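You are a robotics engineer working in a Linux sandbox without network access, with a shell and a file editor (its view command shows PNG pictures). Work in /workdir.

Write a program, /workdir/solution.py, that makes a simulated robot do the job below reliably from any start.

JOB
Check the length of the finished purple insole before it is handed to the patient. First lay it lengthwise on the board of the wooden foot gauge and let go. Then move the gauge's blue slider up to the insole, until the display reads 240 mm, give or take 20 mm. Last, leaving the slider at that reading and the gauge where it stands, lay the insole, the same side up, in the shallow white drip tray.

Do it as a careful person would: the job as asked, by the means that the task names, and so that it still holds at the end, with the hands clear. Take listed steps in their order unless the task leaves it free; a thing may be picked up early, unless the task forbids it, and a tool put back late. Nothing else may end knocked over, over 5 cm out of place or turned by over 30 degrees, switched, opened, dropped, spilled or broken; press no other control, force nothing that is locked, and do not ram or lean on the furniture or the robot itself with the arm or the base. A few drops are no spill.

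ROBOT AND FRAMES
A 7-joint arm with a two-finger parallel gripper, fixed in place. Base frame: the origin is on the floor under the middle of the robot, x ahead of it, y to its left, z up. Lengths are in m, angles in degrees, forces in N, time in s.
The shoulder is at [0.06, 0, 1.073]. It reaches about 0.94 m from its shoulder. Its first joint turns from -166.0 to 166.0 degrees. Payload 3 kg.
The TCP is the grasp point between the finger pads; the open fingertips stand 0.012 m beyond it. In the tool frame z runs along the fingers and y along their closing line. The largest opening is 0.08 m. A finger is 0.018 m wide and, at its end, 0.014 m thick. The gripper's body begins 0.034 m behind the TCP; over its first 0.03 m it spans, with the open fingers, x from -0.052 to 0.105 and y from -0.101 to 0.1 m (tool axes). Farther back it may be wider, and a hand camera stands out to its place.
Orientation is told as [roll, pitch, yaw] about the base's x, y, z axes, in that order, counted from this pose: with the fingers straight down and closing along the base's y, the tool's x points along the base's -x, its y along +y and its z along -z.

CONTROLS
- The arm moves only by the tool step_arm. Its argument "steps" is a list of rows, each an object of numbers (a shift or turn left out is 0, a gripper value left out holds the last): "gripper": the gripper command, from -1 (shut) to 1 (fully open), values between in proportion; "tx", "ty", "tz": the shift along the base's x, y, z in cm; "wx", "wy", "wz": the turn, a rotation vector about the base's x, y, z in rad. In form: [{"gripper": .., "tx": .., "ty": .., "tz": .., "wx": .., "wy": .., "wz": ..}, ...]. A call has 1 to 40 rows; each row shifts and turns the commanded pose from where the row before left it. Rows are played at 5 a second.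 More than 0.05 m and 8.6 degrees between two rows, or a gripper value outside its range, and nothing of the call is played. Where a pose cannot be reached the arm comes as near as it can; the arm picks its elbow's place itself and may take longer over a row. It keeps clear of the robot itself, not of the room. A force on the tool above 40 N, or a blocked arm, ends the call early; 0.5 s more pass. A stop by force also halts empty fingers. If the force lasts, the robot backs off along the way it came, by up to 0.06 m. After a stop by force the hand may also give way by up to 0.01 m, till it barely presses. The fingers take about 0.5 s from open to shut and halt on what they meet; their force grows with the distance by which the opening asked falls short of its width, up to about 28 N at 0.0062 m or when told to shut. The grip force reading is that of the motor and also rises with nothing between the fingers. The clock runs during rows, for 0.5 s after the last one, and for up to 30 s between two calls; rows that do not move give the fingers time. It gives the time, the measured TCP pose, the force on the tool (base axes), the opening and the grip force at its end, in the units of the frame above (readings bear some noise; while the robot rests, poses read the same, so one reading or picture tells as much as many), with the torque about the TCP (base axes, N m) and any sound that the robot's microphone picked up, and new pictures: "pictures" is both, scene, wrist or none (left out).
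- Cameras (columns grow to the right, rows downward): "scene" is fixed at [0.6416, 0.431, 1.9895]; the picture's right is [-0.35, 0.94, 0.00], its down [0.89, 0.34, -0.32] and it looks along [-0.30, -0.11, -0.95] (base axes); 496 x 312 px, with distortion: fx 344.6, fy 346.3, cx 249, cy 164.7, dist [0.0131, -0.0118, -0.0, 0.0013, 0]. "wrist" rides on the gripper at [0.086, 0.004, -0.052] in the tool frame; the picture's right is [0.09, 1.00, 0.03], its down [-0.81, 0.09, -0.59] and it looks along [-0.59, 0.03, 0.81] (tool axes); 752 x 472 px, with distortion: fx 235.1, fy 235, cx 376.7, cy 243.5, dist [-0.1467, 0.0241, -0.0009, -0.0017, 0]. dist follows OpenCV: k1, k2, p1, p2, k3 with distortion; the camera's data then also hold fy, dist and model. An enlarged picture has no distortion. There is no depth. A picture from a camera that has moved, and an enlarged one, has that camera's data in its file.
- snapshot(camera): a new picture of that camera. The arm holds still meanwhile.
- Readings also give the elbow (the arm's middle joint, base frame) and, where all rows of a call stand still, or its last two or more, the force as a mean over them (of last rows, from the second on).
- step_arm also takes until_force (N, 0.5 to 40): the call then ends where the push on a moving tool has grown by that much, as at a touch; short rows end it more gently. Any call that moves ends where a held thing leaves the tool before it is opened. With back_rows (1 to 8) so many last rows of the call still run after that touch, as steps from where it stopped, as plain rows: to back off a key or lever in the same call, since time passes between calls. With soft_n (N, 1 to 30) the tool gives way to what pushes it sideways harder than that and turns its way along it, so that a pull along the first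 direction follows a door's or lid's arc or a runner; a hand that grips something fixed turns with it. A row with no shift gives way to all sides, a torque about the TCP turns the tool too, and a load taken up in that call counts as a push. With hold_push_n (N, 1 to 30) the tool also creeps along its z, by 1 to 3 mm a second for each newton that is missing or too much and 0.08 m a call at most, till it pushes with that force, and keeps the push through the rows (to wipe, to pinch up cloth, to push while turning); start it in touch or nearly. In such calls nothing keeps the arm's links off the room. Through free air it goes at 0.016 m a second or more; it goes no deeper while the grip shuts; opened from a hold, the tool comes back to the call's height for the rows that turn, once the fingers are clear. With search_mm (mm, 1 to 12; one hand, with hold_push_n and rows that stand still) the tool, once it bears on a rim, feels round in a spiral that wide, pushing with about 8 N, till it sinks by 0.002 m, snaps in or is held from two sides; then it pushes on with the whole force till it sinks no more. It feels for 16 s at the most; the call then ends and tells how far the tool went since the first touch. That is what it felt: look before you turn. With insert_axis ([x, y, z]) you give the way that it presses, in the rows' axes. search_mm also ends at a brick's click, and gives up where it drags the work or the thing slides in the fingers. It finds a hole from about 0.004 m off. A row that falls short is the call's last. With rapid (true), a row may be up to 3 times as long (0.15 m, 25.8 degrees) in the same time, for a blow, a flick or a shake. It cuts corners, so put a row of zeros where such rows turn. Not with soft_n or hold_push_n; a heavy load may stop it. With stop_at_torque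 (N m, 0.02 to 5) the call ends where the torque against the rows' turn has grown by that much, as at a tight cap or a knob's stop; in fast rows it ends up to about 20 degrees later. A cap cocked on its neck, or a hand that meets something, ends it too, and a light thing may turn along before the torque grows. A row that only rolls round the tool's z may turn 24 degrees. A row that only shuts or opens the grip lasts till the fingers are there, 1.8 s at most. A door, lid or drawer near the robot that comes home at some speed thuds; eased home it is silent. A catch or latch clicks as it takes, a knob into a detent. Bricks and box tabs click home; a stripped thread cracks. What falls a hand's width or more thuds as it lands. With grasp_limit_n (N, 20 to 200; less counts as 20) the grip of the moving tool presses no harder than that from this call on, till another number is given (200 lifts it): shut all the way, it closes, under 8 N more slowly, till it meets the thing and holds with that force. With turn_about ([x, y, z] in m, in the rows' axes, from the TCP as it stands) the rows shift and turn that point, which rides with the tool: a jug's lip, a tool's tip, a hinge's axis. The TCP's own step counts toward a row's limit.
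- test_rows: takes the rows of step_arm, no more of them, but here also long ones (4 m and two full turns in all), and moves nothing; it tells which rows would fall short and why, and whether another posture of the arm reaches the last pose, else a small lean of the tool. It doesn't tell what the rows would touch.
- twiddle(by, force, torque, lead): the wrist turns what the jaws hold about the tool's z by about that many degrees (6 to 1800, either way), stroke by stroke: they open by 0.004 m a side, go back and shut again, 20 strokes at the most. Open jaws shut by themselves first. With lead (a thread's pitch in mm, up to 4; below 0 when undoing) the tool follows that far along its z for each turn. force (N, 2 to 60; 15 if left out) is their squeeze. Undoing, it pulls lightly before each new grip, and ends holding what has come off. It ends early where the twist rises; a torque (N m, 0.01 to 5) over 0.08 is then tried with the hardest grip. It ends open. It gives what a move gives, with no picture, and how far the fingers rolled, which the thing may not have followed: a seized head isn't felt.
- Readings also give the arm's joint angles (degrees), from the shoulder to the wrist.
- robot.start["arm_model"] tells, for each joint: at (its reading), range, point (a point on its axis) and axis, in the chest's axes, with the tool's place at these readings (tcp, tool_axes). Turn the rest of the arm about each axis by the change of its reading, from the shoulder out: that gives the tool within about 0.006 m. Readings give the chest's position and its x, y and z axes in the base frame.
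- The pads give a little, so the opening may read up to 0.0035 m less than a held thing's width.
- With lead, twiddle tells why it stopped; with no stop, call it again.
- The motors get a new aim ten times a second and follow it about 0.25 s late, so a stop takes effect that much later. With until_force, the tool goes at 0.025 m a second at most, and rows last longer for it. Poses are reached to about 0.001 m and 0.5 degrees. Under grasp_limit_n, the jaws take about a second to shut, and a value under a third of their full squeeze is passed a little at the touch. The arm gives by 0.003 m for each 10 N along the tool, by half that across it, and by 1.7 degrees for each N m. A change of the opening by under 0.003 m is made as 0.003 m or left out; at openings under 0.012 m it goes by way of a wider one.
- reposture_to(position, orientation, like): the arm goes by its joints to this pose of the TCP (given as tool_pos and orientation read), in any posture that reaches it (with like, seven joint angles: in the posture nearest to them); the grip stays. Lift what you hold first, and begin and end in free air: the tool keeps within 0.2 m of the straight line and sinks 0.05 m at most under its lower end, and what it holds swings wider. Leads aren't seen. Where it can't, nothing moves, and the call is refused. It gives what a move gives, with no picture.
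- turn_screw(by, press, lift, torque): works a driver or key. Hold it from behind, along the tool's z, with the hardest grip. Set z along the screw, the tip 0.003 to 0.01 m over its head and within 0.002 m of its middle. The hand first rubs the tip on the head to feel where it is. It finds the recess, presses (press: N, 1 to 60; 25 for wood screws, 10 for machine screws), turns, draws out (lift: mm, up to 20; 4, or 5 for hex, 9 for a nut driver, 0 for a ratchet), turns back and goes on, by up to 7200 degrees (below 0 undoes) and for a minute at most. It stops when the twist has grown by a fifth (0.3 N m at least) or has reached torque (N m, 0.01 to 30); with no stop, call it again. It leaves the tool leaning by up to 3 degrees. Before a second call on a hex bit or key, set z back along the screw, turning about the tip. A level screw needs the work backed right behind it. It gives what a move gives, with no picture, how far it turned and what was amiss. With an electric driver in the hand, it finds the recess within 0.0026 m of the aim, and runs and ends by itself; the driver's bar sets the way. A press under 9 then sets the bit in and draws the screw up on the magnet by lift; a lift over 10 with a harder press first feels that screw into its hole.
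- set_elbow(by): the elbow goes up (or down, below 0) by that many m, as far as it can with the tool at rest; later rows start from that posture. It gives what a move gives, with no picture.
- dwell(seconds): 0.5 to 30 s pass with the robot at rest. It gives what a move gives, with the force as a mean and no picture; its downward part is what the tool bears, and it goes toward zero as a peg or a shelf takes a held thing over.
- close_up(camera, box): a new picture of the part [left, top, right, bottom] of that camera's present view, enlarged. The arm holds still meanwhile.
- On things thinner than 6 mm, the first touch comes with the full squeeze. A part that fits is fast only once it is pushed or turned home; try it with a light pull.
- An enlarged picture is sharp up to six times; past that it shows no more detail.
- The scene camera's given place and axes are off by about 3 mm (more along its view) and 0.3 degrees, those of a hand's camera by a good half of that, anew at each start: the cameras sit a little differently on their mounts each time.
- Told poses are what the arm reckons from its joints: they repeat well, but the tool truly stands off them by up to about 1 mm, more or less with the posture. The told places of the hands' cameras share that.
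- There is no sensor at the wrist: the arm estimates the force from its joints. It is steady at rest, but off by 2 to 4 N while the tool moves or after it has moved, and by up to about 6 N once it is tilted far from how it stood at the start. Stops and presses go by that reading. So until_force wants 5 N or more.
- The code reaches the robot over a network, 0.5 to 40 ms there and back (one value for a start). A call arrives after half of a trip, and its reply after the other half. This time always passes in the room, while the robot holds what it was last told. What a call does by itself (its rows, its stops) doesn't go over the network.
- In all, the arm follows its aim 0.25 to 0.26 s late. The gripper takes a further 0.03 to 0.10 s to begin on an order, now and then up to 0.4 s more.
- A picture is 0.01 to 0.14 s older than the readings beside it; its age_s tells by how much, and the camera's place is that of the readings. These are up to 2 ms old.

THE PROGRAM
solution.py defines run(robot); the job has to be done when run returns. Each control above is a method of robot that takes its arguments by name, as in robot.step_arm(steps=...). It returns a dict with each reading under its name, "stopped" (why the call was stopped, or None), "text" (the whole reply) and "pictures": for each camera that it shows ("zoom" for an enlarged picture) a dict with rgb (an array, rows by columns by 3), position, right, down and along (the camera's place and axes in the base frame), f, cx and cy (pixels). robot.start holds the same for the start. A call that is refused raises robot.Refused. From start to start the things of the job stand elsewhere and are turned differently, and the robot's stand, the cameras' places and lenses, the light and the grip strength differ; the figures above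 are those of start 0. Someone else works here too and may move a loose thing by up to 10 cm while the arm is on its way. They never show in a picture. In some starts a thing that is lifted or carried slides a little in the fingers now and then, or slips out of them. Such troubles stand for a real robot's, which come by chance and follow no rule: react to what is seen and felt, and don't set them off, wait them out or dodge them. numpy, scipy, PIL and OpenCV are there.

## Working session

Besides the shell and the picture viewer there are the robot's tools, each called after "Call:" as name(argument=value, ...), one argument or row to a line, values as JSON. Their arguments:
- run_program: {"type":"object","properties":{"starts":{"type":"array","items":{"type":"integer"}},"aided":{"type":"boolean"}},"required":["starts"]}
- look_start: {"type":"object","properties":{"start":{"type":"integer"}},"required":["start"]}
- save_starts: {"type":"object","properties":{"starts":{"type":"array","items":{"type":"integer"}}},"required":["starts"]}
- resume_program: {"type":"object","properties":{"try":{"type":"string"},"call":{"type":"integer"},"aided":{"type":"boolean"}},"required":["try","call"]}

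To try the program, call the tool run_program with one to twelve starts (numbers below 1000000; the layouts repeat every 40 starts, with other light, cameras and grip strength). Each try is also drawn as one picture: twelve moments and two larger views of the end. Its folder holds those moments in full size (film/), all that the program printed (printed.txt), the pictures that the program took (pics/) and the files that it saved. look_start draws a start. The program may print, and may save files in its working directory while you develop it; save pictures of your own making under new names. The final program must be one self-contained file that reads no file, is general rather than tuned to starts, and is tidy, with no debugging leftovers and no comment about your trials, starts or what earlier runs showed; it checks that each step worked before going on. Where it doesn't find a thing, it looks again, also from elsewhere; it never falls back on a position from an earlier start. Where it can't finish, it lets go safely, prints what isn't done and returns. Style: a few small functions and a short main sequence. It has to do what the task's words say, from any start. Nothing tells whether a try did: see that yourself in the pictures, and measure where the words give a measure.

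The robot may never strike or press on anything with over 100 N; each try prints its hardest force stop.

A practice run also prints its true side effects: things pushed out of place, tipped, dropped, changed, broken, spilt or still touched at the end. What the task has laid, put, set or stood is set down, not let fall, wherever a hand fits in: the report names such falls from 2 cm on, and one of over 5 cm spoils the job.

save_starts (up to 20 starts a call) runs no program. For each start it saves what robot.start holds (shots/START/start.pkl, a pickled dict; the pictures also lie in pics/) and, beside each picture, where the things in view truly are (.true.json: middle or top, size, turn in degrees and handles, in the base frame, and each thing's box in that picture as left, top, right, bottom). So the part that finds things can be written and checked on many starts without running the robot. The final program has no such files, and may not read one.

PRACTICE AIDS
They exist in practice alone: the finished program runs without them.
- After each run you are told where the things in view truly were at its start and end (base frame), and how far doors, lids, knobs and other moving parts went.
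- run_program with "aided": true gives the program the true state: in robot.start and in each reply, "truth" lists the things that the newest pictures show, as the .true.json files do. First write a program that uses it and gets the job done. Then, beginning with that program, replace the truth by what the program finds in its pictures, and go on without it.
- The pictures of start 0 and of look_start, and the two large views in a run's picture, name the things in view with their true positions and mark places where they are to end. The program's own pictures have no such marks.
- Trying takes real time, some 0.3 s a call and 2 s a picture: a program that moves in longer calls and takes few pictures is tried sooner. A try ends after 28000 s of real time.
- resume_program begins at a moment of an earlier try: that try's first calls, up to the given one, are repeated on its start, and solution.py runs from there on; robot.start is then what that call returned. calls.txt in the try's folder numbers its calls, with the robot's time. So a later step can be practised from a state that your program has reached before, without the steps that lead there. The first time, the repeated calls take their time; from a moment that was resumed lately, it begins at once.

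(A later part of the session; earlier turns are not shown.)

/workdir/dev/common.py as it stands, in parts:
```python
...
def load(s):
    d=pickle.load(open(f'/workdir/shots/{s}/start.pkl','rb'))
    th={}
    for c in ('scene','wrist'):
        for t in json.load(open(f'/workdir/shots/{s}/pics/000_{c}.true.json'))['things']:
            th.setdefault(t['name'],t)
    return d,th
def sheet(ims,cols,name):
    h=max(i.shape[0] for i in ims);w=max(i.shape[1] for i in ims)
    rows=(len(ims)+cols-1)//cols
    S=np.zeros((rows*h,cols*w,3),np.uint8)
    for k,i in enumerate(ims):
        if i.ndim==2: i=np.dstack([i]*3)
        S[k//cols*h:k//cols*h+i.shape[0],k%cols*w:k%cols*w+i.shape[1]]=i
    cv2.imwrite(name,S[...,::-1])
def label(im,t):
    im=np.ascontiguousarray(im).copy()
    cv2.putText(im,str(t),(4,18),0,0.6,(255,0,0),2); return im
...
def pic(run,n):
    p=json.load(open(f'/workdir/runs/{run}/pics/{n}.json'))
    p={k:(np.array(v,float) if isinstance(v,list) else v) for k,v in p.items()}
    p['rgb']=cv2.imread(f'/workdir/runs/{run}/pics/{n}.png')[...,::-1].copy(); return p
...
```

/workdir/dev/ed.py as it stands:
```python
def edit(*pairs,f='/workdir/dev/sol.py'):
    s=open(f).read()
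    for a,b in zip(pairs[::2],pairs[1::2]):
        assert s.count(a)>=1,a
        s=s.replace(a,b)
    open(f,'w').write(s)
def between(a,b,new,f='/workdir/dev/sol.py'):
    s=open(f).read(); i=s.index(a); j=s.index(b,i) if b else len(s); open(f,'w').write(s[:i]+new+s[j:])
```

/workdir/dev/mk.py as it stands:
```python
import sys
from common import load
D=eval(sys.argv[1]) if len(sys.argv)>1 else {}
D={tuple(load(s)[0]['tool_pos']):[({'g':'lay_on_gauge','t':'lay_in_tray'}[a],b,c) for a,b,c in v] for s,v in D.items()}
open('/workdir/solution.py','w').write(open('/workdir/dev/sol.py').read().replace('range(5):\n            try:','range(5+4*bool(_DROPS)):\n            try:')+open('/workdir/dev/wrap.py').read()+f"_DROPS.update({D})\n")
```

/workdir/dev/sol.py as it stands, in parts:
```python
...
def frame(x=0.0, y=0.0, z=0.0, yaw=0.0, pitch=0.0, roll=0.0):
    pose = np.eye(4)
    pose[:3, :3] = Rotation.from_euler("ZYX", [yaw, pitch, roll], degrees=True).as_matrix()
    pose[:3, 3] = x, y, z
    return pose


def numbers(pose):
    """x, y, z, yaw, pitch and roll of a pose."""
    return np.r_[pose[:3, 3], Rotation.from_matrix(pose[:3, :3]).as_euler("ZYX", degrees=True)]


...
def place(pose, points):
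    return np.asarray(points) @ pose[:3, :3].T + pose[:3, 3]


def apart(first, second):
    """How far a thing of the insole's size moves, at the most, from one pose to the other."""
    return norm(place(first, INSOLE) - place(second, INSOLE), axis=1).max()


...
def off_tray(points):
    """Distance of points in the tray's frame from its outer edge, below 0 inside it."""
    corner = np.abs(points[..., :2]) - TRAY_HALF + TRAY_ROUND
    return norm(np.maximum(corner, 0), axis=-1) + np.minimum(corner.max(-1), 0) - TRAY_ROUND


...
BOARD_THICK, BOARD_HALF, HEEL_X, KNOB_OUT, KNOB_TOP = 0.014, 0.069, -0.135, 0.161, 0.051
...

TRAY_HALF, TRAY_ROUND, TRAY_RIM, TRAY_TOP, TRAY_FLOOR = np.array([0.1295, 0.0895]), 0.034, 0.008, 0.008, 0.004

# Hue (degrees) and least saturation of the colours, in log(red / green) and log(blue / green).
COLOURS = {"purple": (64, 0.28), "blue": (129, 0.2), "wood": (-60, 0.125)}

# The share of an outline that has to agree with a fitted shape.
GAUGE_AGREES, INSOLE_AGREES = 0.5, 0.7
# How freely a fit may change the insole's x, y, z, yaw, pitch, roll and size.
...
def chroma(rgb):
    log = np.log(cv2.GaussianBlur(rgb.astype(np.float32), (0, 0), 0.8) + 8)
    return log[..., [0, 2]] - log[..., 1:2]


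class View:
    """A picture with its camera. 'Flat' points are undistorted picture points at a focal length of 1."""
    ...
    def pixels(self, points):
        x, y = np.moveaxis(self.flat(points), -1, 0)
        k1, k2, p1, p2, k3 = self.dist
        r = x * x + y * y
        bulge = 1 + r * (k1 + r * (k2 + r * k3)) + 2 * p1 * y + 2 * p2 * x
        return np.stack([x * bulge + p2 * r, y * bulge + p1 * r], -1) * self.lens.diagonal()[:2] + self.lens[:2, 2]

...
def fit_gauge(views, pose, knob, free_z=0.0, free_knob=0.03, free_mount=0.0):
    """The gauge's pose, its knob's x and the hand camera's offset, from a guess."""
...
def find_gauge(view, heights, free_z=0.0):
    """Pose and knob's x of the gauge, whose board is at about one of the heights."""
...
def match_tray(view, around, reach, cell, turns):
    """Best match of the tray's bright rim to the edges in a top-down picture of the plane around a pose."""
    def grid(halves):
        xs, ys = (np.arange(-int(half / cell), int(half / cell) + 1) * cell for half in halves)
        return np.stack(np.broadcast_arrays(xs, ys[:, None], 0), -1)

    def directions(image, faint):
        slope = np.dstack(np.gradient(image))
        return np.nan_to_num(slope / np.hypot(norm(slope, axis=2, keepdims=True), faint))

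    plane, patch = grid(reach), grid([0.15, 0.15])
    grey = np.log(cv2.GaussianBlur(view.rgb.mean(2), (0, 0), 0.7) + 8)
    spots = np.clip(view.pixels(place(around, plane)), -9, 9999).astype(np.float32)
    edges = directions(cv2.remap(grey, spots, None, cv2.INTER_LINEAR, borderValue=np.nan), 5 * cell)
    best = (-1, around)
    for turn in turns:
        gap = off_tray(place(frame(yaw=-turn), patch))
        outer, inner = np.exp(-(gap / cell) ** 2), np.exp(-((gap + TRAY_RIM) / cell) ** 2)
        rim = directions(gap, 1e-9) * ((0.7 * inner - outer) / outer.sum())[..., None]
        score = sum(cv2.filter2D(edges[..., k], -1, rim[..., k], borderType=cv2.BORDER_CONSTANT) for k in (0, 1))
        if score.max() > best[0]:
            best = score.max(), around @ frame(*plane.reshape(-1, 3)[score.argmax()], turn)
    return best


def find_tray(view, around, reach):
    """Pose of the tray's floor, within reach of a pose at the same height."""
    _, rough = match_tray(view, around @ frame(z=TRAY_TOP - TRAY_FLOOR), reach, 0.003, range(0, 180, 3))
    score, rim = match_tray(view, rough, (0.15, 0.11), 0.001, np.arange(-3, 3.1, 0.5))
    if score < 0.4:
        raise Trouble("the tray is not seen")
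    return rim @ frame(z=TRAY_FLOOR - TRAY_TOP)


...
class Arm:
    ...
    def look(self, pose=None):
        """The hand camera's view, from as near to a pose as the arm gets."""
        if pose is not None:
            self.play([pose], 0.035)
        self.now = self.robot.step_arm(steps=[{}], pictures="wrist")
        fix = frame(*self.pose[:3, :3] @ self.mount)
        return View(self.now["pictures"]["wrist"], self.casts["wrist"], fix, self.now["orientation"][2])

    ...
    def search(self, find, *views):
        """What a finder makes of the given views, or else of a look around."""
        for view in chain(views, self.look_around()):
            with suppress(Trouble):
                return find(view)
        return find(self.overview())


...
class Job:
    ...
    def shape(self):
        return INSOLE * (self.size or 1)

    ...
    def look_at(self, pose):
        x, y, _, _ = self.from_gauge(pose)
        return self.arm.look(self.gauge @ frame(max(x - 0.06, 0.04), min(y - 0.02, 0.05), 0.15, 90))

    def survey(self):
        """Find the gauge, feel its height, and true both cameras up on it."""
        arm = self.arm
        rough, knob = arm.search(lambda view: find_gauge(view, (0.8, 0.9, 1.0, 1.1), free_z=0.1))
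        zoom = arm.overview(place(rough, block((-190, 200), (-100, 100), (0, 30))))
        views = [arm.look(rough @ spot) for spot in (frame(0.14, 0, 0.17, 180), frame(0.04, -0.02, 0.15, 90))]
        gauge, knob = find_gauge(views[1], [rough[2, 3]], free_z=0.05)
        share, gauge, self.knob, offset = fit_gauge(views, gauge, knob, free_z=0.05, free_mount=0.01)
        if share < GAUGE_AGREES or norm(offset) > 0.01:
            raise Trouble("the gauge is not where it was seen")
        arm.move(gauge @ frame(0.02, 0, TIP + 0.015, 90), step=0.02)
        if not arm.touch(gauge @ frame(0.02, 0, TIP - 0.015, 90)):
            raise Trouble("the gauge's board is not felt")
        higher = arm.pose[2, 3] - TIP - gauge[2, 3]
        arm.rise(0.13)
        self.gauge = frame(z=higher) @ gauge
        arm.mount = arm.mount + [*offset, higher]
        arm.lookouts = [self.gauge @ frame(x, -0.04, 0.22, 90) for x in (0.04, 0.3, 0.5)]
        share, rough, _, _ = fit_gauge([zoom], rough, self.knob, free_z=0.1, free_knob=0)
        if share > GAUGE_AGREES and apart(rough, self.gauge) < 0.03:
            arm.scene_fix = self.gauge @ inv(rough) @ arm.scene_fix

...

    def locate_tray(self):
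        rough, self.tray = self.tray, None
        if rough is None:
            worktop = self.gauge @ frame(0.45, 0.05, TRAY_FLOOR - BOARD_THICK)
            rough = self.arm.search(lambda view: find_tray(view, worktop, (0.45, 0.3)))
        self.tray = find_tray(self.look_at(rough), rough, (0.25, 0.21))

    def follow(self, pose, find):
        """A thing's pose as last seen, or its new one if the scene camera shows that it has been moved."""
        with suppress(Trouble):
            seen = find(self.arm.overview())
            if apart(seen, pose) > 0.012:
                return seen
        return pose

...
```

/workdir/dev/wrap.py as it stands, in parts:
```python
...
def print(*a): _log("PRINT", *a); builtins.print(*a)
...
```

View /tmp/m.png

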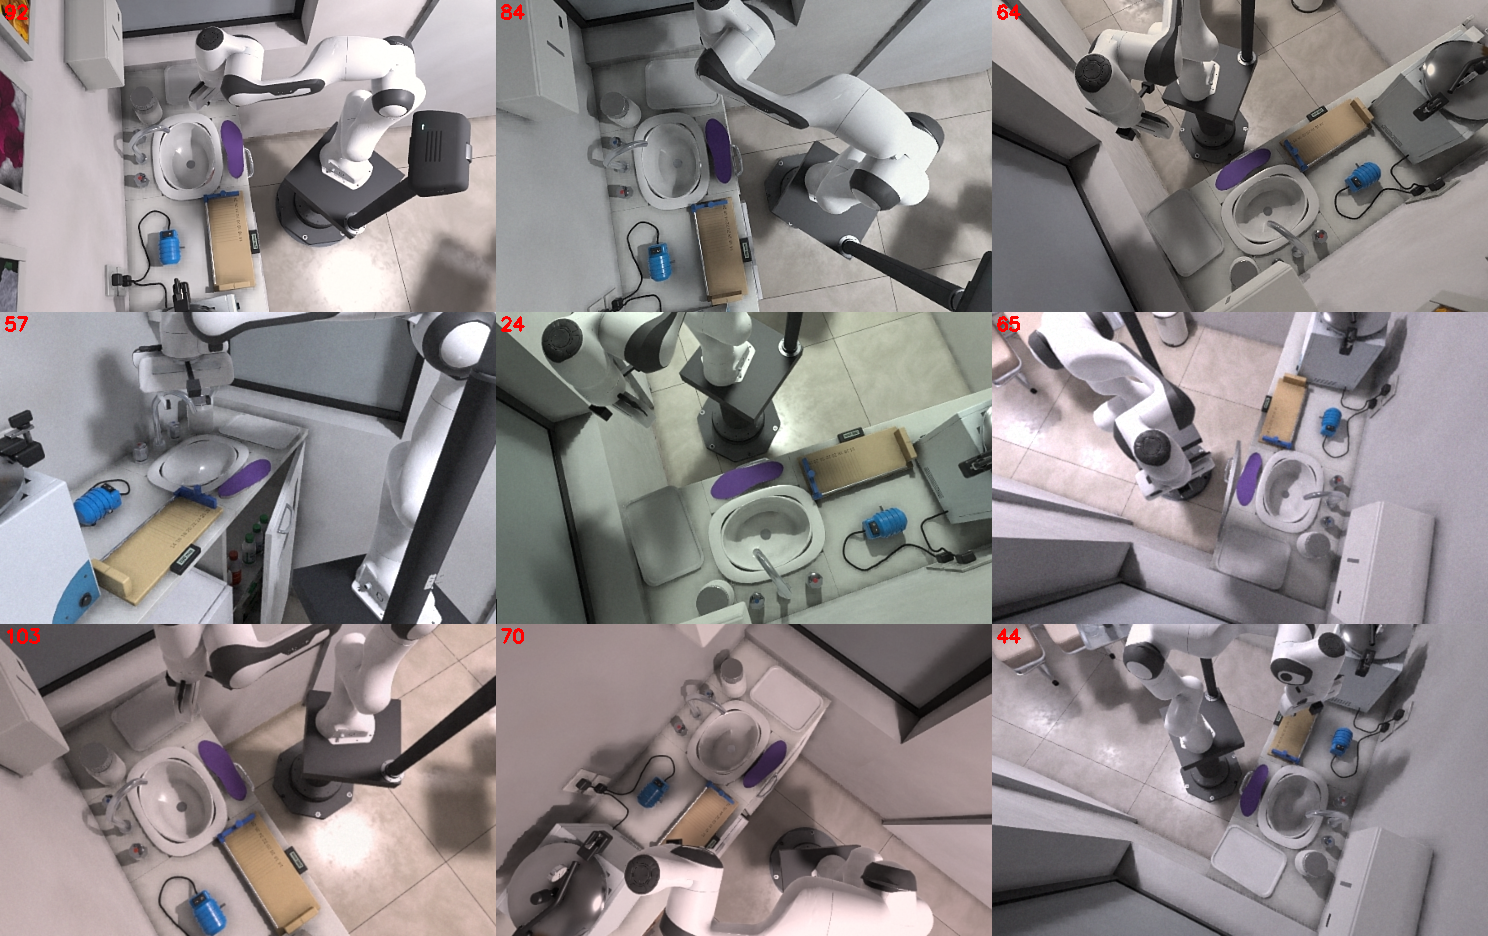

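```bash
cd /workdir/dev && cat > trayset.py <<'E'
import sys,glob,os; sys.path.insert(0,'/workdir/dev')
from common import *
import sol; from sol import *
S=[]
for s in (84,64,24,65,103,0,57,104,25,105,63,17,97,38,78,118,40,80):
    d,th=load(s); p=d['pictures']['scene']
    b=np.array(th['foot gauge board']['top']); h=np.array(th['foot gauge slider']['handles'][0])-b
    S.append(('start',s,View(p,np.median(chroma(p['rgb']),axis=(0,1)),np.eye(4)),frame(*b,np.degrees(np.arctan2(h[1],h[0]))),np.array(th['drip mat']['top'])))
Rs={int(os.path.basename(d)[9:]):os.path.basename(d) for d in sorted(glob.glob('/workdir/runs/00[89]_*')+glob.glob('/workdir/runs/01[23]_*'))}
A=[]
for R in Rs.values():
    d=pickle.load(open(f'/workdir/runs/{R}/log.pkl','rb')); G=d['gauge']
    fs=[os.path.basename(f)[:-4] for f in sorted(glob.glob(f'/workdir/runs/{R}/pics/*.png'))][2:]
    cast={c:np.median(chroma(pic(R,'000_'+c)['rgb']),axis=(0,1)) for c in('scene','wrist')}
    T=np.array(load(int(R[9:])%40)[1]['drip mat']['top']); seen=set()
    for f,(n,name,tr,pos,ori,stack,_) in zip(fs,d['calls']):
        kind='scene' if 'scene' in f and 'locate_tray' in stack else ('at%d'%('at0' in seen)) if 'wrist' in f and 'locate_tray' in stack else 'ins' if 'wrist' in f and stack[-1]=='locate_insole' else 'gauge' if 'wrist' in f and stack[-1]=='read_gauge' else None
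        if kind is None or kind in seen: continue
        seen.add(kind)
        for t in tr or []:
            if t['name']=='drip mat': T=np.array(t['top'])
        fix=d['fix'] if kind=='scene' else frame(*frame(*pos,*ori[::-1])[:3,:3]@d['mount'])
        v=View(pic(R,f),cast['scene' if kind=='scene' else 'wrist'],fix)
        a,ta=match_tray(v,frame(*T[:2],G[2,3]-0.006,numbers(G)[3]),(0.17,0.19),0.003,range(66,120,3))
        A.append((a,(kind,R,v,G,T)))
A.sort(key=lambda x:x[0])
for k,n in (('scene',5),('ins',5),('gauge',4),('at0',7),('at1',7)): S+=[x for a,x in A if x[0]==k][:n]
pickle.dump(S,open('/tmp/trayset.pkl','wb'))
E
cat > traytry.py <<'E'
import sys,pickle; sys.path.insert(0,'/workdir/dev')
from sol import *
from multiprocessing import Pool
from functools import lru_cache
np.set_printoptions(precision=2,suppress=True,linewidth=200)
S=pickle.load(open('/tmp/trayset.pkl','rb'))
def grid(halves,cell):
    xs, ys = (np.arange(-int(half / cell), int(half / cell) + 1) * cell for half in halves)
    return np.stack(np.broadcast_arrays(xs, ys[:, None], 0), -1)
def directions(image,faint,H):
    gy,gx=np.gradient(image); m=np.hypot(gx,gy); a=np.arctan2(gy,gx); w=m/np.hypot(m,faint)
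    return np.nan_to_num(np.dstack([w*f(h*a) for h in H for f in (np.cos,np.sin)])/np.sqrt(len(H))).astype(np.float32)
@lru_cache(None)
def tem(cell,turn,H):
    gap=off_tray(place(frame(yaw=-turn),grid([.15,.15],cell)))
    outer, inner = np.exp(-(gap / cell) ** 2), np.exp(-((gap + TRAY_RIM) / cell) ** 2)
    return (directions(gap,1e-9,H)*((0.7*inner-outer)/outer.sum())[...,None]).astype(np.float32)
def mt(view,around,reach,cell,turns,P,T=None):
    faint,H=P; plane=grid(reach,cell)
    grey=np.log(cv2.GaussianBlur(view.rgb.mean(2),(0,0),0.7)+8)
    grey[cv2.blur(norm(view.tint,axis=2),(5,5))>0.2]=np.nan
    spots=np.clip(view.pixels(place(around,plane)),-9,9999).astype(np.float32)
    e=directions(cv2.remap(grey,spots,None,cv2.INTER_LINEAR,borderValue=np.nan),faint*cell,H); best=(-1,around)
    m=norm((place(around,plane)-T)[...,:2],axis=2)<0.05 if T is not None else None
    for turn in turns:
        rim=tem(cell,turn,H); sc=sum(cv2.filter2D(e[...,k],-1,rim[...,k],borderType=cv2.BORDER_CONSTANT) for k in range(e.shape[2]))
        if m is not None: sc[m]=-1
        if sc.max()>best[0]: best=sc.max(),around@frame(*plane.reshape(-1,3)[sc.argmax()],turn)
    return best
def one(a):
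    i,P=a; k,n,v,G,T=S[i]; W=G@frame(0.45,0.05,-0.006); F=np.arange(-3,3.1,1)
    a,ta=mt(v,frame(*T[:2],W[2,3],numbers(G)[3]),(0.13,0.17),0.003,range(66,120,3),P); a2,ta=mt(v,ta,(0.15,0.11),0.001,F,P)
    c,tc=mt(v,W,(0.45,0.3),0.003,range(0,180,3),P,T); c2,_=mt(v,tc,(0.15,0.11),0.001,F,P,T)
    return a,a2,1000*norm(ta[:2,3]-T[:2]),c,c2
if __name__=='__main__':
    cv2.setNumThreads(1); pool=Pool(2)
    for P in eval(sys.argv[1]):
        O=np.array(pool.map(one,[(i,P) for i in range(len(S))])); print(P)
        for k in ('start','scene','gauge','ins','at0','at1'):
            A=O[[s[0]==k for s in S]]; print(f'  {k:6}','ratio',np.sort(A[:,0]/A[:,3])[:3],'true',np.sort(A[:,1])[:4],'false',np.sort(A[:,4])[::-1][:3],'err',np.sort(A[:,2])[::-1][:3].round())
E
export OMP_NUM_THREADS=1; python trayset.py; time python traytry.py "[(5,(1,)),(2,(1,)),(1,(1,)),(2,(1,3)),(1,(1,3)),(1,(3,))]"
```

```text
(5, (1,))
  start  ratio [0.9  0.9  0.93] true [0.56 0.56 0.62 0.62] false [0.75 0.61 0.58] err [34. 16. 14.]
  scene  ratio [1.2  1.46 1.63] true [0.62 0.89 0.91 0.92] false [0.55 0.48 0.46] err [7. 7. 6.]
  gauge  ratio [0.   0.07 0.09] true [0.   0.05 0.06 0.08] false [0.45 0.44 0.42] err [361.  83.  68.]
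  ins    ratio [1.01 1.1  1.17] true [0.57 0.6  0.62 0.68] false [0.5  0.47 0.46] err [11.  6.  6.]
  at0    ratio [1.38 1.55 1.64] true [0.8  0.93 0.96 0.99] false [0.57 0.56 0.55] err [2. 2. 1.]
  at1    ratio [1.32 1.46 1.56] true [0.69 0.86 0.98 0.99] false [0.58 0.55 0.49] err [15.  3.  3.]
(2, (1,))
  start  ratio [0.84 0.87 0.89] true [0.56 0.57 0.67 0.67] false [0.76 0.66 0.64] err [34. 18. 15.]
  scene  ratio [1.07 1.27 1.38] true [0.69 0.91 0.91 0.92] false [0.63 0.54 0.53] err [7. 7. 6.]
  gauge  ratio [0.   0.09 0.1 ] true [0.   0.06 0.07 0.09] false [0.46 0.45 0.44] err [361.  82.  68.]
  ins    ratio [0.9  1.02 1.18] true [0.57 0.66 0.66 0.69] false [0.51 0.51 0.44] err [11.  6.  6.]
  at0    ratio [1.27 1.5  1.56] true [0.81 0.95 0.97 1.01] false [0.58 0.57 0.53] err [2. 2. 1.]
  at1    ratio [1.15 1.34 1.44] true [0.7  0.86 1.   1.01] false [0.59 0.53 0.52] err [15.  3.  2.]
(1, (1,))
  start  ratio [0.83 0.85 0.86] true [0.55 0.58 0.67 0.68] false [0.77 0.67 0.65] err [34. 18. 15.]
  scene  ratio [1.05 1.18 1.32] true [0.57 0.91 0.91 0.92] false [0.68 0.59 0.58] err [38.  7.  6.]
  gauge  ratio [0.   0.09 0.11] true [0.   0.06 0.07 0.1 ] false [0.46 0.45 0.45] err [361.  82.  68.]
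  ins    ratio [0.87 0.97 1.15] true [0.57 0.67 0.68 0.7 ] false [0.52 0.51 0.45] err [11.  6.  6.]
  at0    ratio [1.23 1.49 1.5 ] true [0.82 0.95 0.97 1.01] false [0.58 0.58 0.53] err [2. 2. 1.]
  at1    ratio [1.09 1.31 1.37] true [0.7  0.86 1.01 1.01] false [0.59 0.54 0.54] err [15.  3.  2.]
(2, (1, 3))
  start  ratio [0.9  0.91 0.95] true [0.52 0.54 0.54 0.55] false [0.7  0.57 0.55] err [37. 15. 14.]
  scene  ratio [1.24 1.4  1.64] true [0.67 0.81 0.85 0.88] false [0.5  0.49 0.47] err [7. 6. 6.]
  gauge  ratio [0.   0.08 0.08] true [0.   0.05 0.06 0.08] false [0.41 0.38 0.38] err [361. 115.  68.]
  ins    ratio [1.11 1.18 1.19] true [0.52 0.53 0.56 0.61] false [0.4  0.39 0.38] err [11.  6.  6.]
  at0    ratio [1.32 1.59 1.64] true [0.69 0.86 0.9  0.9 ] false [0.55 0.51 0.51] err [2. 2. 1.]
  at1    ratio [1.18 1.53 1.54] true [0.59 0.78 0.89 0.92] false [0.55 0.53 0.42] err [14.  3.  2.]
(1, (1, 3))
  start  ratio [0.89 0.91 0.92] true [0.51 0.54 0.55 0.56] false [0.7  0.58 0.55] err [37. 15. 14.]
  scene  ratio [1.22 1.33 1.6 ] true [0.66 0.82 0.84 0.88] false [0.53 0.5  0.49] err [7. 6. 6.]
  gauge  ratio [0.   0.08 0.08] true [0.   0.05 0.06 0.08] false [0.43 0.38 0.38] err [361. 115.  68.]
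  ins    ratio [1.07 1.15 1.18] true [0.52 0.53 0.57 0.61] false [0.41 0.4  0.38] err [11.  6.  6.]
  at0    ratio [1.31 1.56 1.61] true [0.7  0.86 0.9  0.9 ] false [0.56 0.52 0.51] err [2. 2. 1.]
  at1    ratio [1.13 1.42 1.52] true [0.6  0.78 0.89 0.92] false [0.55 0.54 0.43] err [14.  3.  2.]
(1, (3,))
  start  ratio [0.87 0.91 0.92] true [0.34 0.44 0.48 0.55] false [0.71 0.61 0.55] err [36. 30. 16.]
  scene  ratio [1.35 1.38 1.61] true [0.64 0.72 0.8  0.86] false [0.56 0.52 0.48] err [7. 7. 6.]
  gauge  ratio [0.   0.11 0.11] true [0.   0.05 0.08 0.09] false [0.37 0.35 0.32] err [361. 172.  52.]
  ins    ratio [0.97 1.14 1.23] true [0.45 0.47 0.47 0.54] false [0.49 0.4  0.38] err [12.  7.  6.]
  at0    ratio [1.01 1.43 1.5 ] true [0.57 0.77 0.79 0.83] false [0.54 0.48 0.47] err [3. 2. 2.]
  at1    ratio [1.23 1.38 1.39] true [0.54 0.71 0.77 0.84] false [0.51 0.45 0.44] err [3. 2. 2.]
real	1m50.785s
user	3m27.940s
sys	0m3.196s
```

```bash
cd /workdir/dev && cat > /tmp/t4.py <<'E'
import sys; sys.path.insert(0,'/workdir/dev')
from traytry import *
from common import sheet,label
P=(5,(1,)); ims=[]
for i,(k,n,v,G,T) in enumerate(S):
    r=np.array(one((i,P)))
    if (k[:2]=='at' and r[1]<0.9) or r[4]>0.6 or (k=='scene' and r[1]<0.7):
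        print(k,n,r)
        W=G@frame(0.45,0.05,-0.006); F=np.arange(-3,3.1,1)
        a,ta=mt(v,frame(*T[:2],W[2,3],numbers(G)[3]),(0.13,0.17),0.003,range(66,120,3),P); a2,ta=mt(v,ta,(0.15,0.11),0.001,F,P)
        c,tc=mt(v,W,(0.45,0.3),0.003,range(0,180,3),P,T); c2,tc=mt(v,tc,(0.15,0.11),0.001,F,P,T)
        im=v.rgb.copy(); g=grid((.15,.15),0.002).reshape(-1,3); g=g[abs(off_tray(g))<0.0006][::3]
        for t,col in ((ta,(0,255,0)),(tc,(255,0,0))):
            for x,y in v.pixels(place(t,g)).round().astype(int): cv2.circle(im,(int(x),int(y)),0,col)
        ims.append(label(cv2.resize(im,(640,402)),f'{k} {n}'))
sheet(ims,3,'/tmp/m.png')
E
python /tmp/t4.py
```

```text
start 84 [0.57 0.78 2.83 0.64 0.75]
start 64 [0.39 0.56 5.88 0.44 0.61]
scene 012_start29 [0.48 0.62 7.21 0.4  0.48]
at0 012_start24 [0.48 0.8  1.06 0.35 0.51]
at1 012_start24 [ 0.48  0.69 15.3   0.36  0.55]
at1 009_start23 [0.59 0.86 3.21 0.4  0.43]
```

View /tmp/m.png

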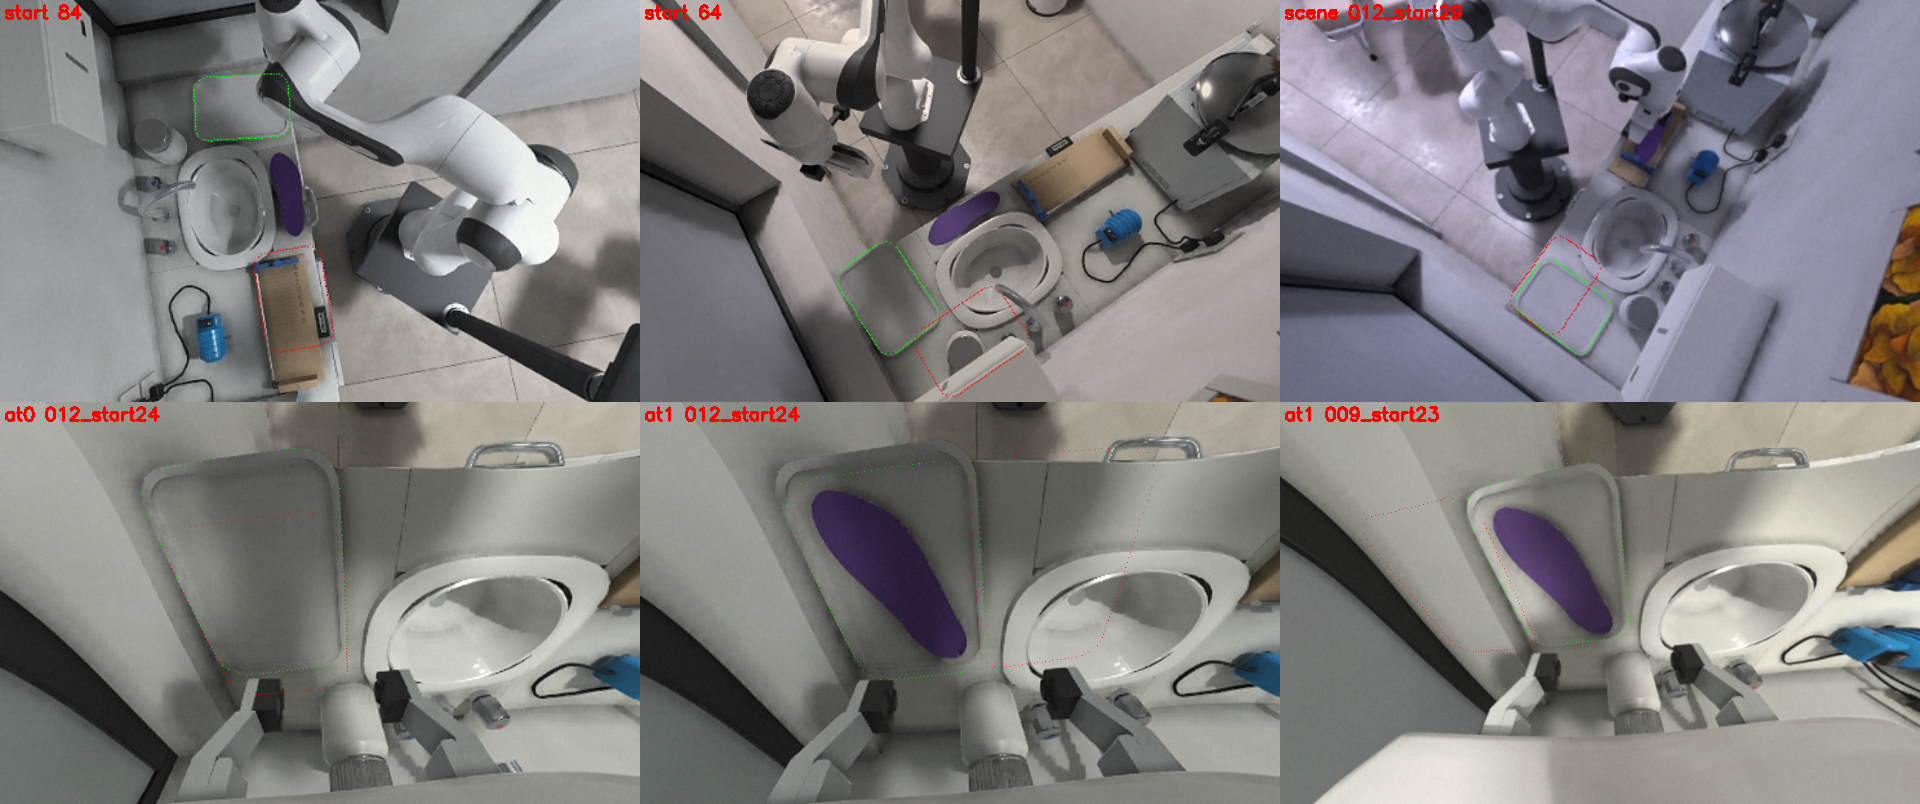

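```bash
cd /workdir/dev && cat > /tmp/t5.py <<'E'
import sys; sys.path.insert(0,'/workdir/dev')
from traytry import *
from common import sheet,label,load
P=(5,(1,)); ims=[]; prof={}
for i,(k,n,v,G,T) in enumerate(S):
    if k=='gauge': continue
    F=np.arange(-3,3.1,.5)
    a,ta=mt(v,frame(*T[:2],G[2,3]-.006,numbers(G)[3]),(0.13,0.17),0.003,range(66,120,3),P); a2,ta=mt(v,ta,(0.15,0.11),0.001,F,P)
    if k[:2]=='at' and norm(ta[:2,3]-T[:2])>0.005: ta[:2,3]=T[:2]
    pl=grid((.16,.12),.001); gap=off_tray(pl)
    grey=np.log(cv2.GaussianBlur(v.rgb.mean(2),(0,0),0.7)+8); grey[cv2.blur(norm(v.tint,axis=2),(5,5))>0.2]=np.nan
    im=cv2.remap(grey,v.pixels(place(ta,pl)).astype(np.float32),None,cv2.INTER_LINEAR,borderValue=np.nan)
    e=(directions(im,.005,(1,))*directions(gap,1e-9,(1,))).sum(2)
    prof.setdefault(k[:2],[]).append([e[abs(gap*1000-g)<=0.5].mean() for g in range(-22,13,2)])
    if k in('at0','scene') and len(ims)<12: ims.append(label(np.dstack([np.clip(np.nan_to_num(im-np.nanmedian(im))*250+128,0,255).astype(np.uint8)]*3),n))
print(np.arange(-22,13,2))
for k,p in prof.items(): print(k,(100*np.mean(p,0)).round().astype(int))
sheet(ims,4,'/tmp/m.png')
E
python /tmp/t5.py
```

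```text
[-22 -20 -18 -16 -14 -12 -10  -8  -6  -4  -2   0   2   4   6   8  10  12]
st [-27 -31 -33 -33 -29 -17  19  27  14 -24 -61 -62 -62 -41 -11  21  47  53]
sc [-34 -38 -40 -38 -26  -1  30  17 -24 -64 -79 -74 -71 -53 -25  13  39  51]
in [-10  -9 -11 -18 -20 -22 -11   4  -8 -47 -64 -54 -53 -21   9  28  35  36]
at [ -6 -10 -13 -15 -22 -32 -24  36  56  30 -32 -67 -53   6  37  46  44  37]
```

View /tmp/m.png

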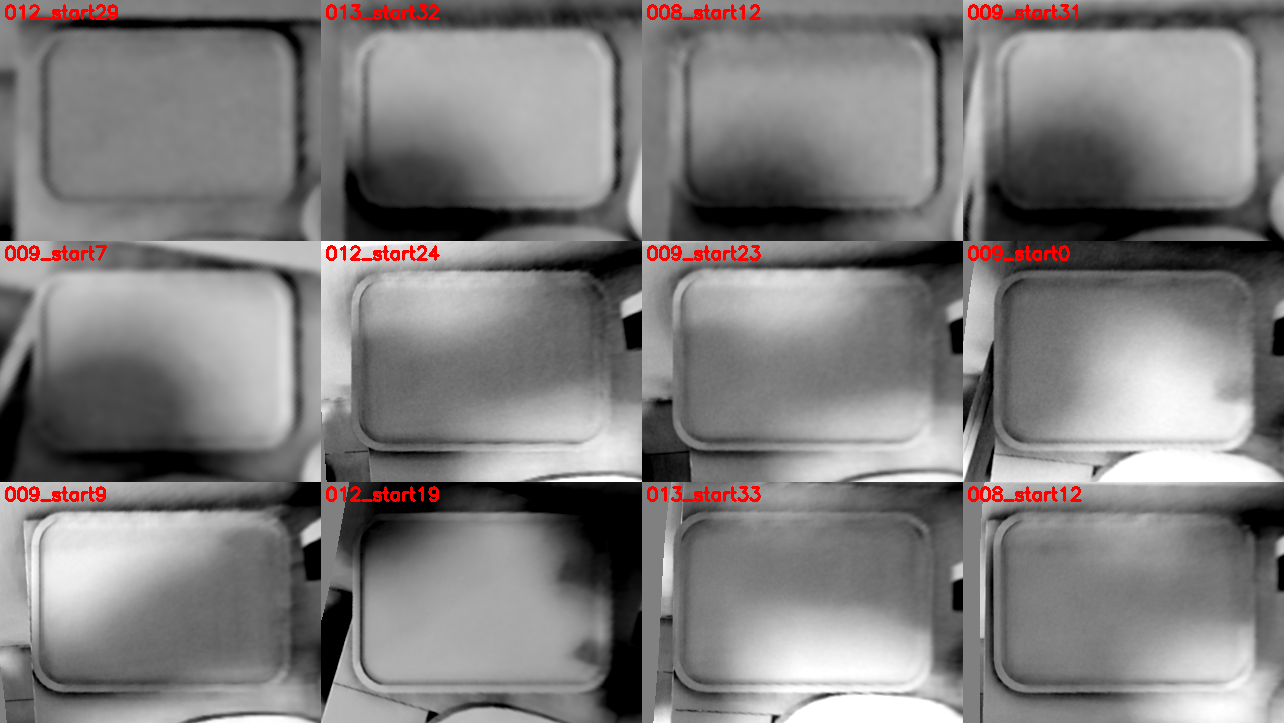

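```bash
cd /workdir/dev && python - <<'E'
s=open('traytry.py').read()
a=s.index("@lru_cache"); b=s.index("def mt(")
s=s[:a]+'''@lru_cache(None)
def tem(cell,turn,H,L):
    gap=off_tray(place(frame(yaw=-turn),grid([.16,.16],cell)))
    w=sum(a*np.exp(-((gap-c/1000)/max(cell,wd/1000))**2)/max(cell,wd/1000) for c,wd,a in L)
    return (directions(gap,1e-9,H)*(w/abs(w).sum())[...,None]).astype(np.float32)
'''+s[b:]
s=s.replace("faint,H=P;","faint,H,L=P;").replace("tem(cell,turn,H);","tem(cell,turn,H,L);").replace("(0.15,0.11)","(0.16,0.12)").replace("(0.13,0.17)","(0.14,0.18)").replace("'scene','gauge',","'scene',")
open('traytry2.py','w').write(s)
E
export OMP_NUM_THREADS=1; time python traytry2.py "[(5,(1,),((0,1,-1),(-8,1,.7))),(5,(1,),((0,1,-1),(-7,1,.7),(9,3,.6))),(5,(1,),((0,1,-1),(-7,1,.7),(9,3,.6),(-14,3,.4*-1))),(5,(1,),((0.5,1,-1),(-7,1,.7),(10,1,.6),(-14,1,-.4))),(2.5,(1,),((0.5,1,-1),(-7,1,.7),(10,1,.6),(-14,1,-.4))),(2.5,(1,),((0.5,2,-1),(-7,2,.7),(10,2,.7),(-14,2,-.4)))]"
```

```text
(5, (1,), ((0, 1, -1), (-8, 1, 0.7)))
  start  ratio [0.9  0.91 0.92] true [0.3  0.34 0.34 0.36] false [0.45 0.37 0.35] err [34. 16. 15.]
  scene  ratio [1.19 1.46 1.61] true [0.38 0.54 0.55 0.56] false [0.33 0.29 0.29] err [7. 7. 6.]
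  ins    ratio [1.   1.1  1.16] true [0.34 0.36 0.37 0.41] false [0.3  0.28 0.28] err [11.  6.  6.]
  at0    ratio [1.38 1.55 1.64] true [0.48 0.56 0.58 0.6 ] false [0.34 0.34 0.33] err [2. 2. 1.]
  at1    ratio [1.32 1.46 1.56] true [0.42 0.52 0.59 0.6 ] false [0.35 0.3  0.29] err [15.  3.  3.]
(5, (1,), ((0, 1, -1), (-7, 1, 0.7), (9, 3, 0.6)))
  start  ratio [0.89 0.94 1.22] true [0.22 0.3  0.37 0.37] false [0.4  0.39 0.35] err [35. 15. 14.]
  scene  ratio [1.35 1.45 1.63] true [0.34 0.38 0.44 0.47] false [0.26 0.26 0.23] err [5. 5. 5.]
  ins    ratio [1.08 1.13 1.25] true [0.25 0.34 0.35 0.4 ] false [0.28 0.25 0.24] err [11.  7.  5.]
  at0    ratio [1.6  1.78 1.83] true [0.54 0.54 0.57 0.6 ] false [0.33 0.31 0.31] err [1. 1. 1.]
  at1    ratio [1.57 1.64 1.84] true [0.44 0.52 0.54 0.54] false [0.33 0.32 0.31] err [2. 2. 2.]
(5, (1,), ((0, 1, -1), (-7, 1, 0.7), (9, 3, 0.6), (-14, 3, -0.4)))
  start  ratio [0.83 0.85 1.31] true [0.2  0.33 0.34 0.35] false [0.37 0.36 0.32] err [35. 15. 14.]
  scene  ratio [1.32 1.46 1.56] true [0.35 0.36 0.41 0.44] false [0.27 0.26 0.23] err [5. 5. 5.]
  ins    ratio [1.09 1.17 1.2 ] true [0.23 0.31 0.32 0.39] false [0.24 0.22 0.21] err [11.  7.  5.]
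  at0    ratio [1.59 1.86 1.87] true [0.5  0.52 0.54 0.58] false [0.32 0.31 0.29] err [1. 1. 1.]
  at1    ratio [1.4  1.48 1.63] true [0.39 0.45 0.48 0.48] false [0.32 0.3  0.29] err [2. 2. 2.]
(5, (1,), ((0.5, 1, -1), (-7, 1, 0.7), (10, 1, 0.6), (-14, 1, -0.4)))
  start  ratio [0.9  0.92 1.3 ] true [0.23 0.37 0.38 0.38] false [0.39 0.38 0.34] err [34. 15. 14.]
  scene  ratio [1.45 1.47 1.54] true [0.4  0.4  0.46 0.47] false [0.31 0.26 0.24] err [5. 5. 5.]
  ins    ratio [1.16 1.18 1.27] true [0.25 0.32 0.32 0.4 ] false [0.26 0.24 0.22] err [12.  8.  5.]
  at0    ratio [1.52 1.82 1.89] true [0.5  0.54 0.54 0.57] false [0.32 0.31 0.3 ] err [1. 1. 1.]
  at1    ratio [1.43 1.44 1.67] true [0.41 0.48 0.48 0.48] false [0.33 0.3  0.28] err [1. 1. 1.]
(2.5, (1,), ((0.5, 1, -1), (-7, 1, 0.7), (10, 1, 0.6), (-14, 1, -0.4)))
  start  ratio [0.89 0.95 1.3 ] true [0.24 0.38 0.4  0.4 ] false [0.4  0.4  0.35] err [15. 14. 11.]
  scene  ratio [1.36 1.46 1.46] true [0.4  0.41 0.47 0.48] false [0.33 0.27 0.26] err [6. 5. 5.]
  ins    ratio [1.16 1.17 1.18] true [0.27 0.33 0.34 0.42] false [0.31 0.29 0.25] err [11.  8.  4.]
  at0    ratio [1.56 1.84 1.85] true [0.51 0.55 0.56 0.59] false [0.33 0.33 0.31] err [1. 1. 1.]
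  at1    ratio [1.39 1.41 1.62] true [0.41 0.48 0.49 0.49] false [0.34 0.31 0.29] err [1. 1. 1.]
(2.5, (1,), ((0.5, 2, -1), (-7, 2, 0.7), (10, 2, 0.7), (-14, 2, -0.4)))
  start  ratio [0.88 0.92 1.36] true [0.23 0.35 0.38 0.39] false [0.37 0.37 0.34] err [34. 15. 13.]
  scene  ratio [1.26 1.42 1.46] true [0.39 0.39 0.46 0.46] false [0.32 0.26 0.26] err [6. 5. 4.]
  ins    ratio [1.1  1.18 1.18] true [0.25 0.31 0.31 0.38] false [0.28 0.25 0.24] err [11.  8.  4.]
  at0    ratio [1.58 1.82 1.87] true [0.42 0.5  0.5  0.51] false [0.29 0.28 0.27] err [2. 1. 1.]
  at1    ratio [1.34 1.4  1.66] true [0.34 0.39 0.44 0.45] false [0.28 0.27 0.26] err [12.  2.  1.]
real	1m38.835s
user	2m54.463s
sys	0m10.007s
```

```bash
cd /workdir/dev && cp sol.py sol_v019.py && python - <<'E'
from ed import *
edit('''0.034, 0.008, 0.008, 0.004
''','''0.034, 0.008, 0.008, 0.004
# Steps in brightness outward across the tray's rim and its shadow: place, width and rise.
RIM_STEPS = ((-0.007, 0.001, 0.7), (0, 0.001, -1), (0.009, 0.003, 0.6))
''',
'''GAUGE_AGREES, INSOLE_AGREES = 0.5, 0.7''','''GAUGE_AGREES, INSOLE_AGREES, TRAY_AGREES = 0.5, 0.7, 0.37''',
'''grid([0.15, 0.15])''','''grid([0.16, 0.16])''',
'''0.7) + 8)
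    spots''','''0.7) + 8)
    grey[cv2.blur(norm(view.tint, axis=2), (5, 5)) > 0.2] = np.nan
    spots''',
'''        outer, inner = np.exp(-(gap / cell) ** 2), np.exp(-((gap + TRAY_RIM) / cell) ** 2)
        rim = directions(gap, 1e-9) * ((0.7 * inner - outer) / outer.sum())[..., None]
''','''        steps = sum(rise / max(width, cell) * np.exp(-((gap - at) / max(width, cell)) ** 2)
                    for at, width, rise in RIM_STEPS)
        rim = directions(gap, 1e-9) * (steps / abs(steps).sum())[..., None]
''',
'''bright rim to the edges in a top-down picture of the plane around a pose''','''rim to the colourless edges in a top-down picture of the plane around a pose''',
'''(0.15, 0.11), 0.001''','''(0.16, 0.12), 0.001''',
'''score < 0.4:''','''score < TRAY_AGREES:''',
'''        views = [arm.look(rough @ spot) for spot in (frame(0.14, 0, 0.17, 180), frame(0.04, -0.02, 0.15, 90))]
        gauge, knob = find_gauge(views[1], [rough[2, 3]], free_z=0.05)
''','''        from_above = arm.look(rough @ frame(0.06, -0.02, 0.24, 90))
        gauge, knob = find_gauge(from_above, rough[2, 3] + [-0.05, 0, 0.05, 0.1], free_z=0.05)
        views = [arm.look(gauge @ spot) for spot in (frame(0.14, 0, 0.17, 180), frame(0.04, -0.02, 0.15, 90))]
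''',
'''rough, knob = arm.search(''','''rough, _ = arm.search(''',
'''apart(seen, pose) > 0.012''','''apart(seen, pose) > 0.018''')
between('''    def locate_tray(self):''','''    def follow(''','''    def locate_tray(self):
        """Look at the tray from above, where it was last seen or where a search of the worktop finds it."""
        def from_above(rough):
            return find_tray(self.look_at(rough), rough, (0.25, 0.21))

        last, self.tray = self.tray, None
        if last is None:
            worktop = self.gauge @ frame(0.45, 0.05, TRAY_FLOOR - BOARD_THICK)
            self.tray = self.arm.search(lambda view: from_above(find_tray(view, worktop, (0.45, 0.3))))
        else:
            self.tray = from_above(last)

''')
edit('''        share, rough, _, _ = fit_gauge([zoom], rough, self.knob, free_z=0.1, free_knob=0)
        if share > GAUGE_AGREES and apart(rough, self.gauge) < 0.03:
            arm.scene_fix = self.gauge @ inv(rough) @ arm.scene_fix''','''        share, from_afar, _, _ = fit_gauge([zoom], self.gauge, self.knob, free_knob=0)
        if share > GAUGE_AGREES and apart(from_afar, self.gauge) < 0.03:
            arm.scene_fix = self.gauge @ inv(from_afar) @ arm.scene_fix''')
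E
python mk.py; awk 'length>120' sol.py; cat sm.py | head -30
```

```text
import sys,re,glob
for d in sorted(glob.glob(f'/workdir/runs/{sys.argv[1]}_*'),key=lambda d:int(d.split('start')[1])):
    L=open(d+'/log.txt').read().split('\n'); n=0; o=[]
    for l in L:
        m=re.match(r' +#(\d+)',l)
        if m: n=m[1]
        if l.startswith('PRINT'): o.append(f"#{n} "+l[6:].replace('; the commanded pose is now the measured one','').replace('stopped in row','r')[:70])
        if 'passed its limit' in l and m: o.append(f"#{n} FORCE")
        if l.startswith('>> ease_out'): o.append(f"#{n} ease")
    print(d.split('/')[-1],' | '.join(o))
```

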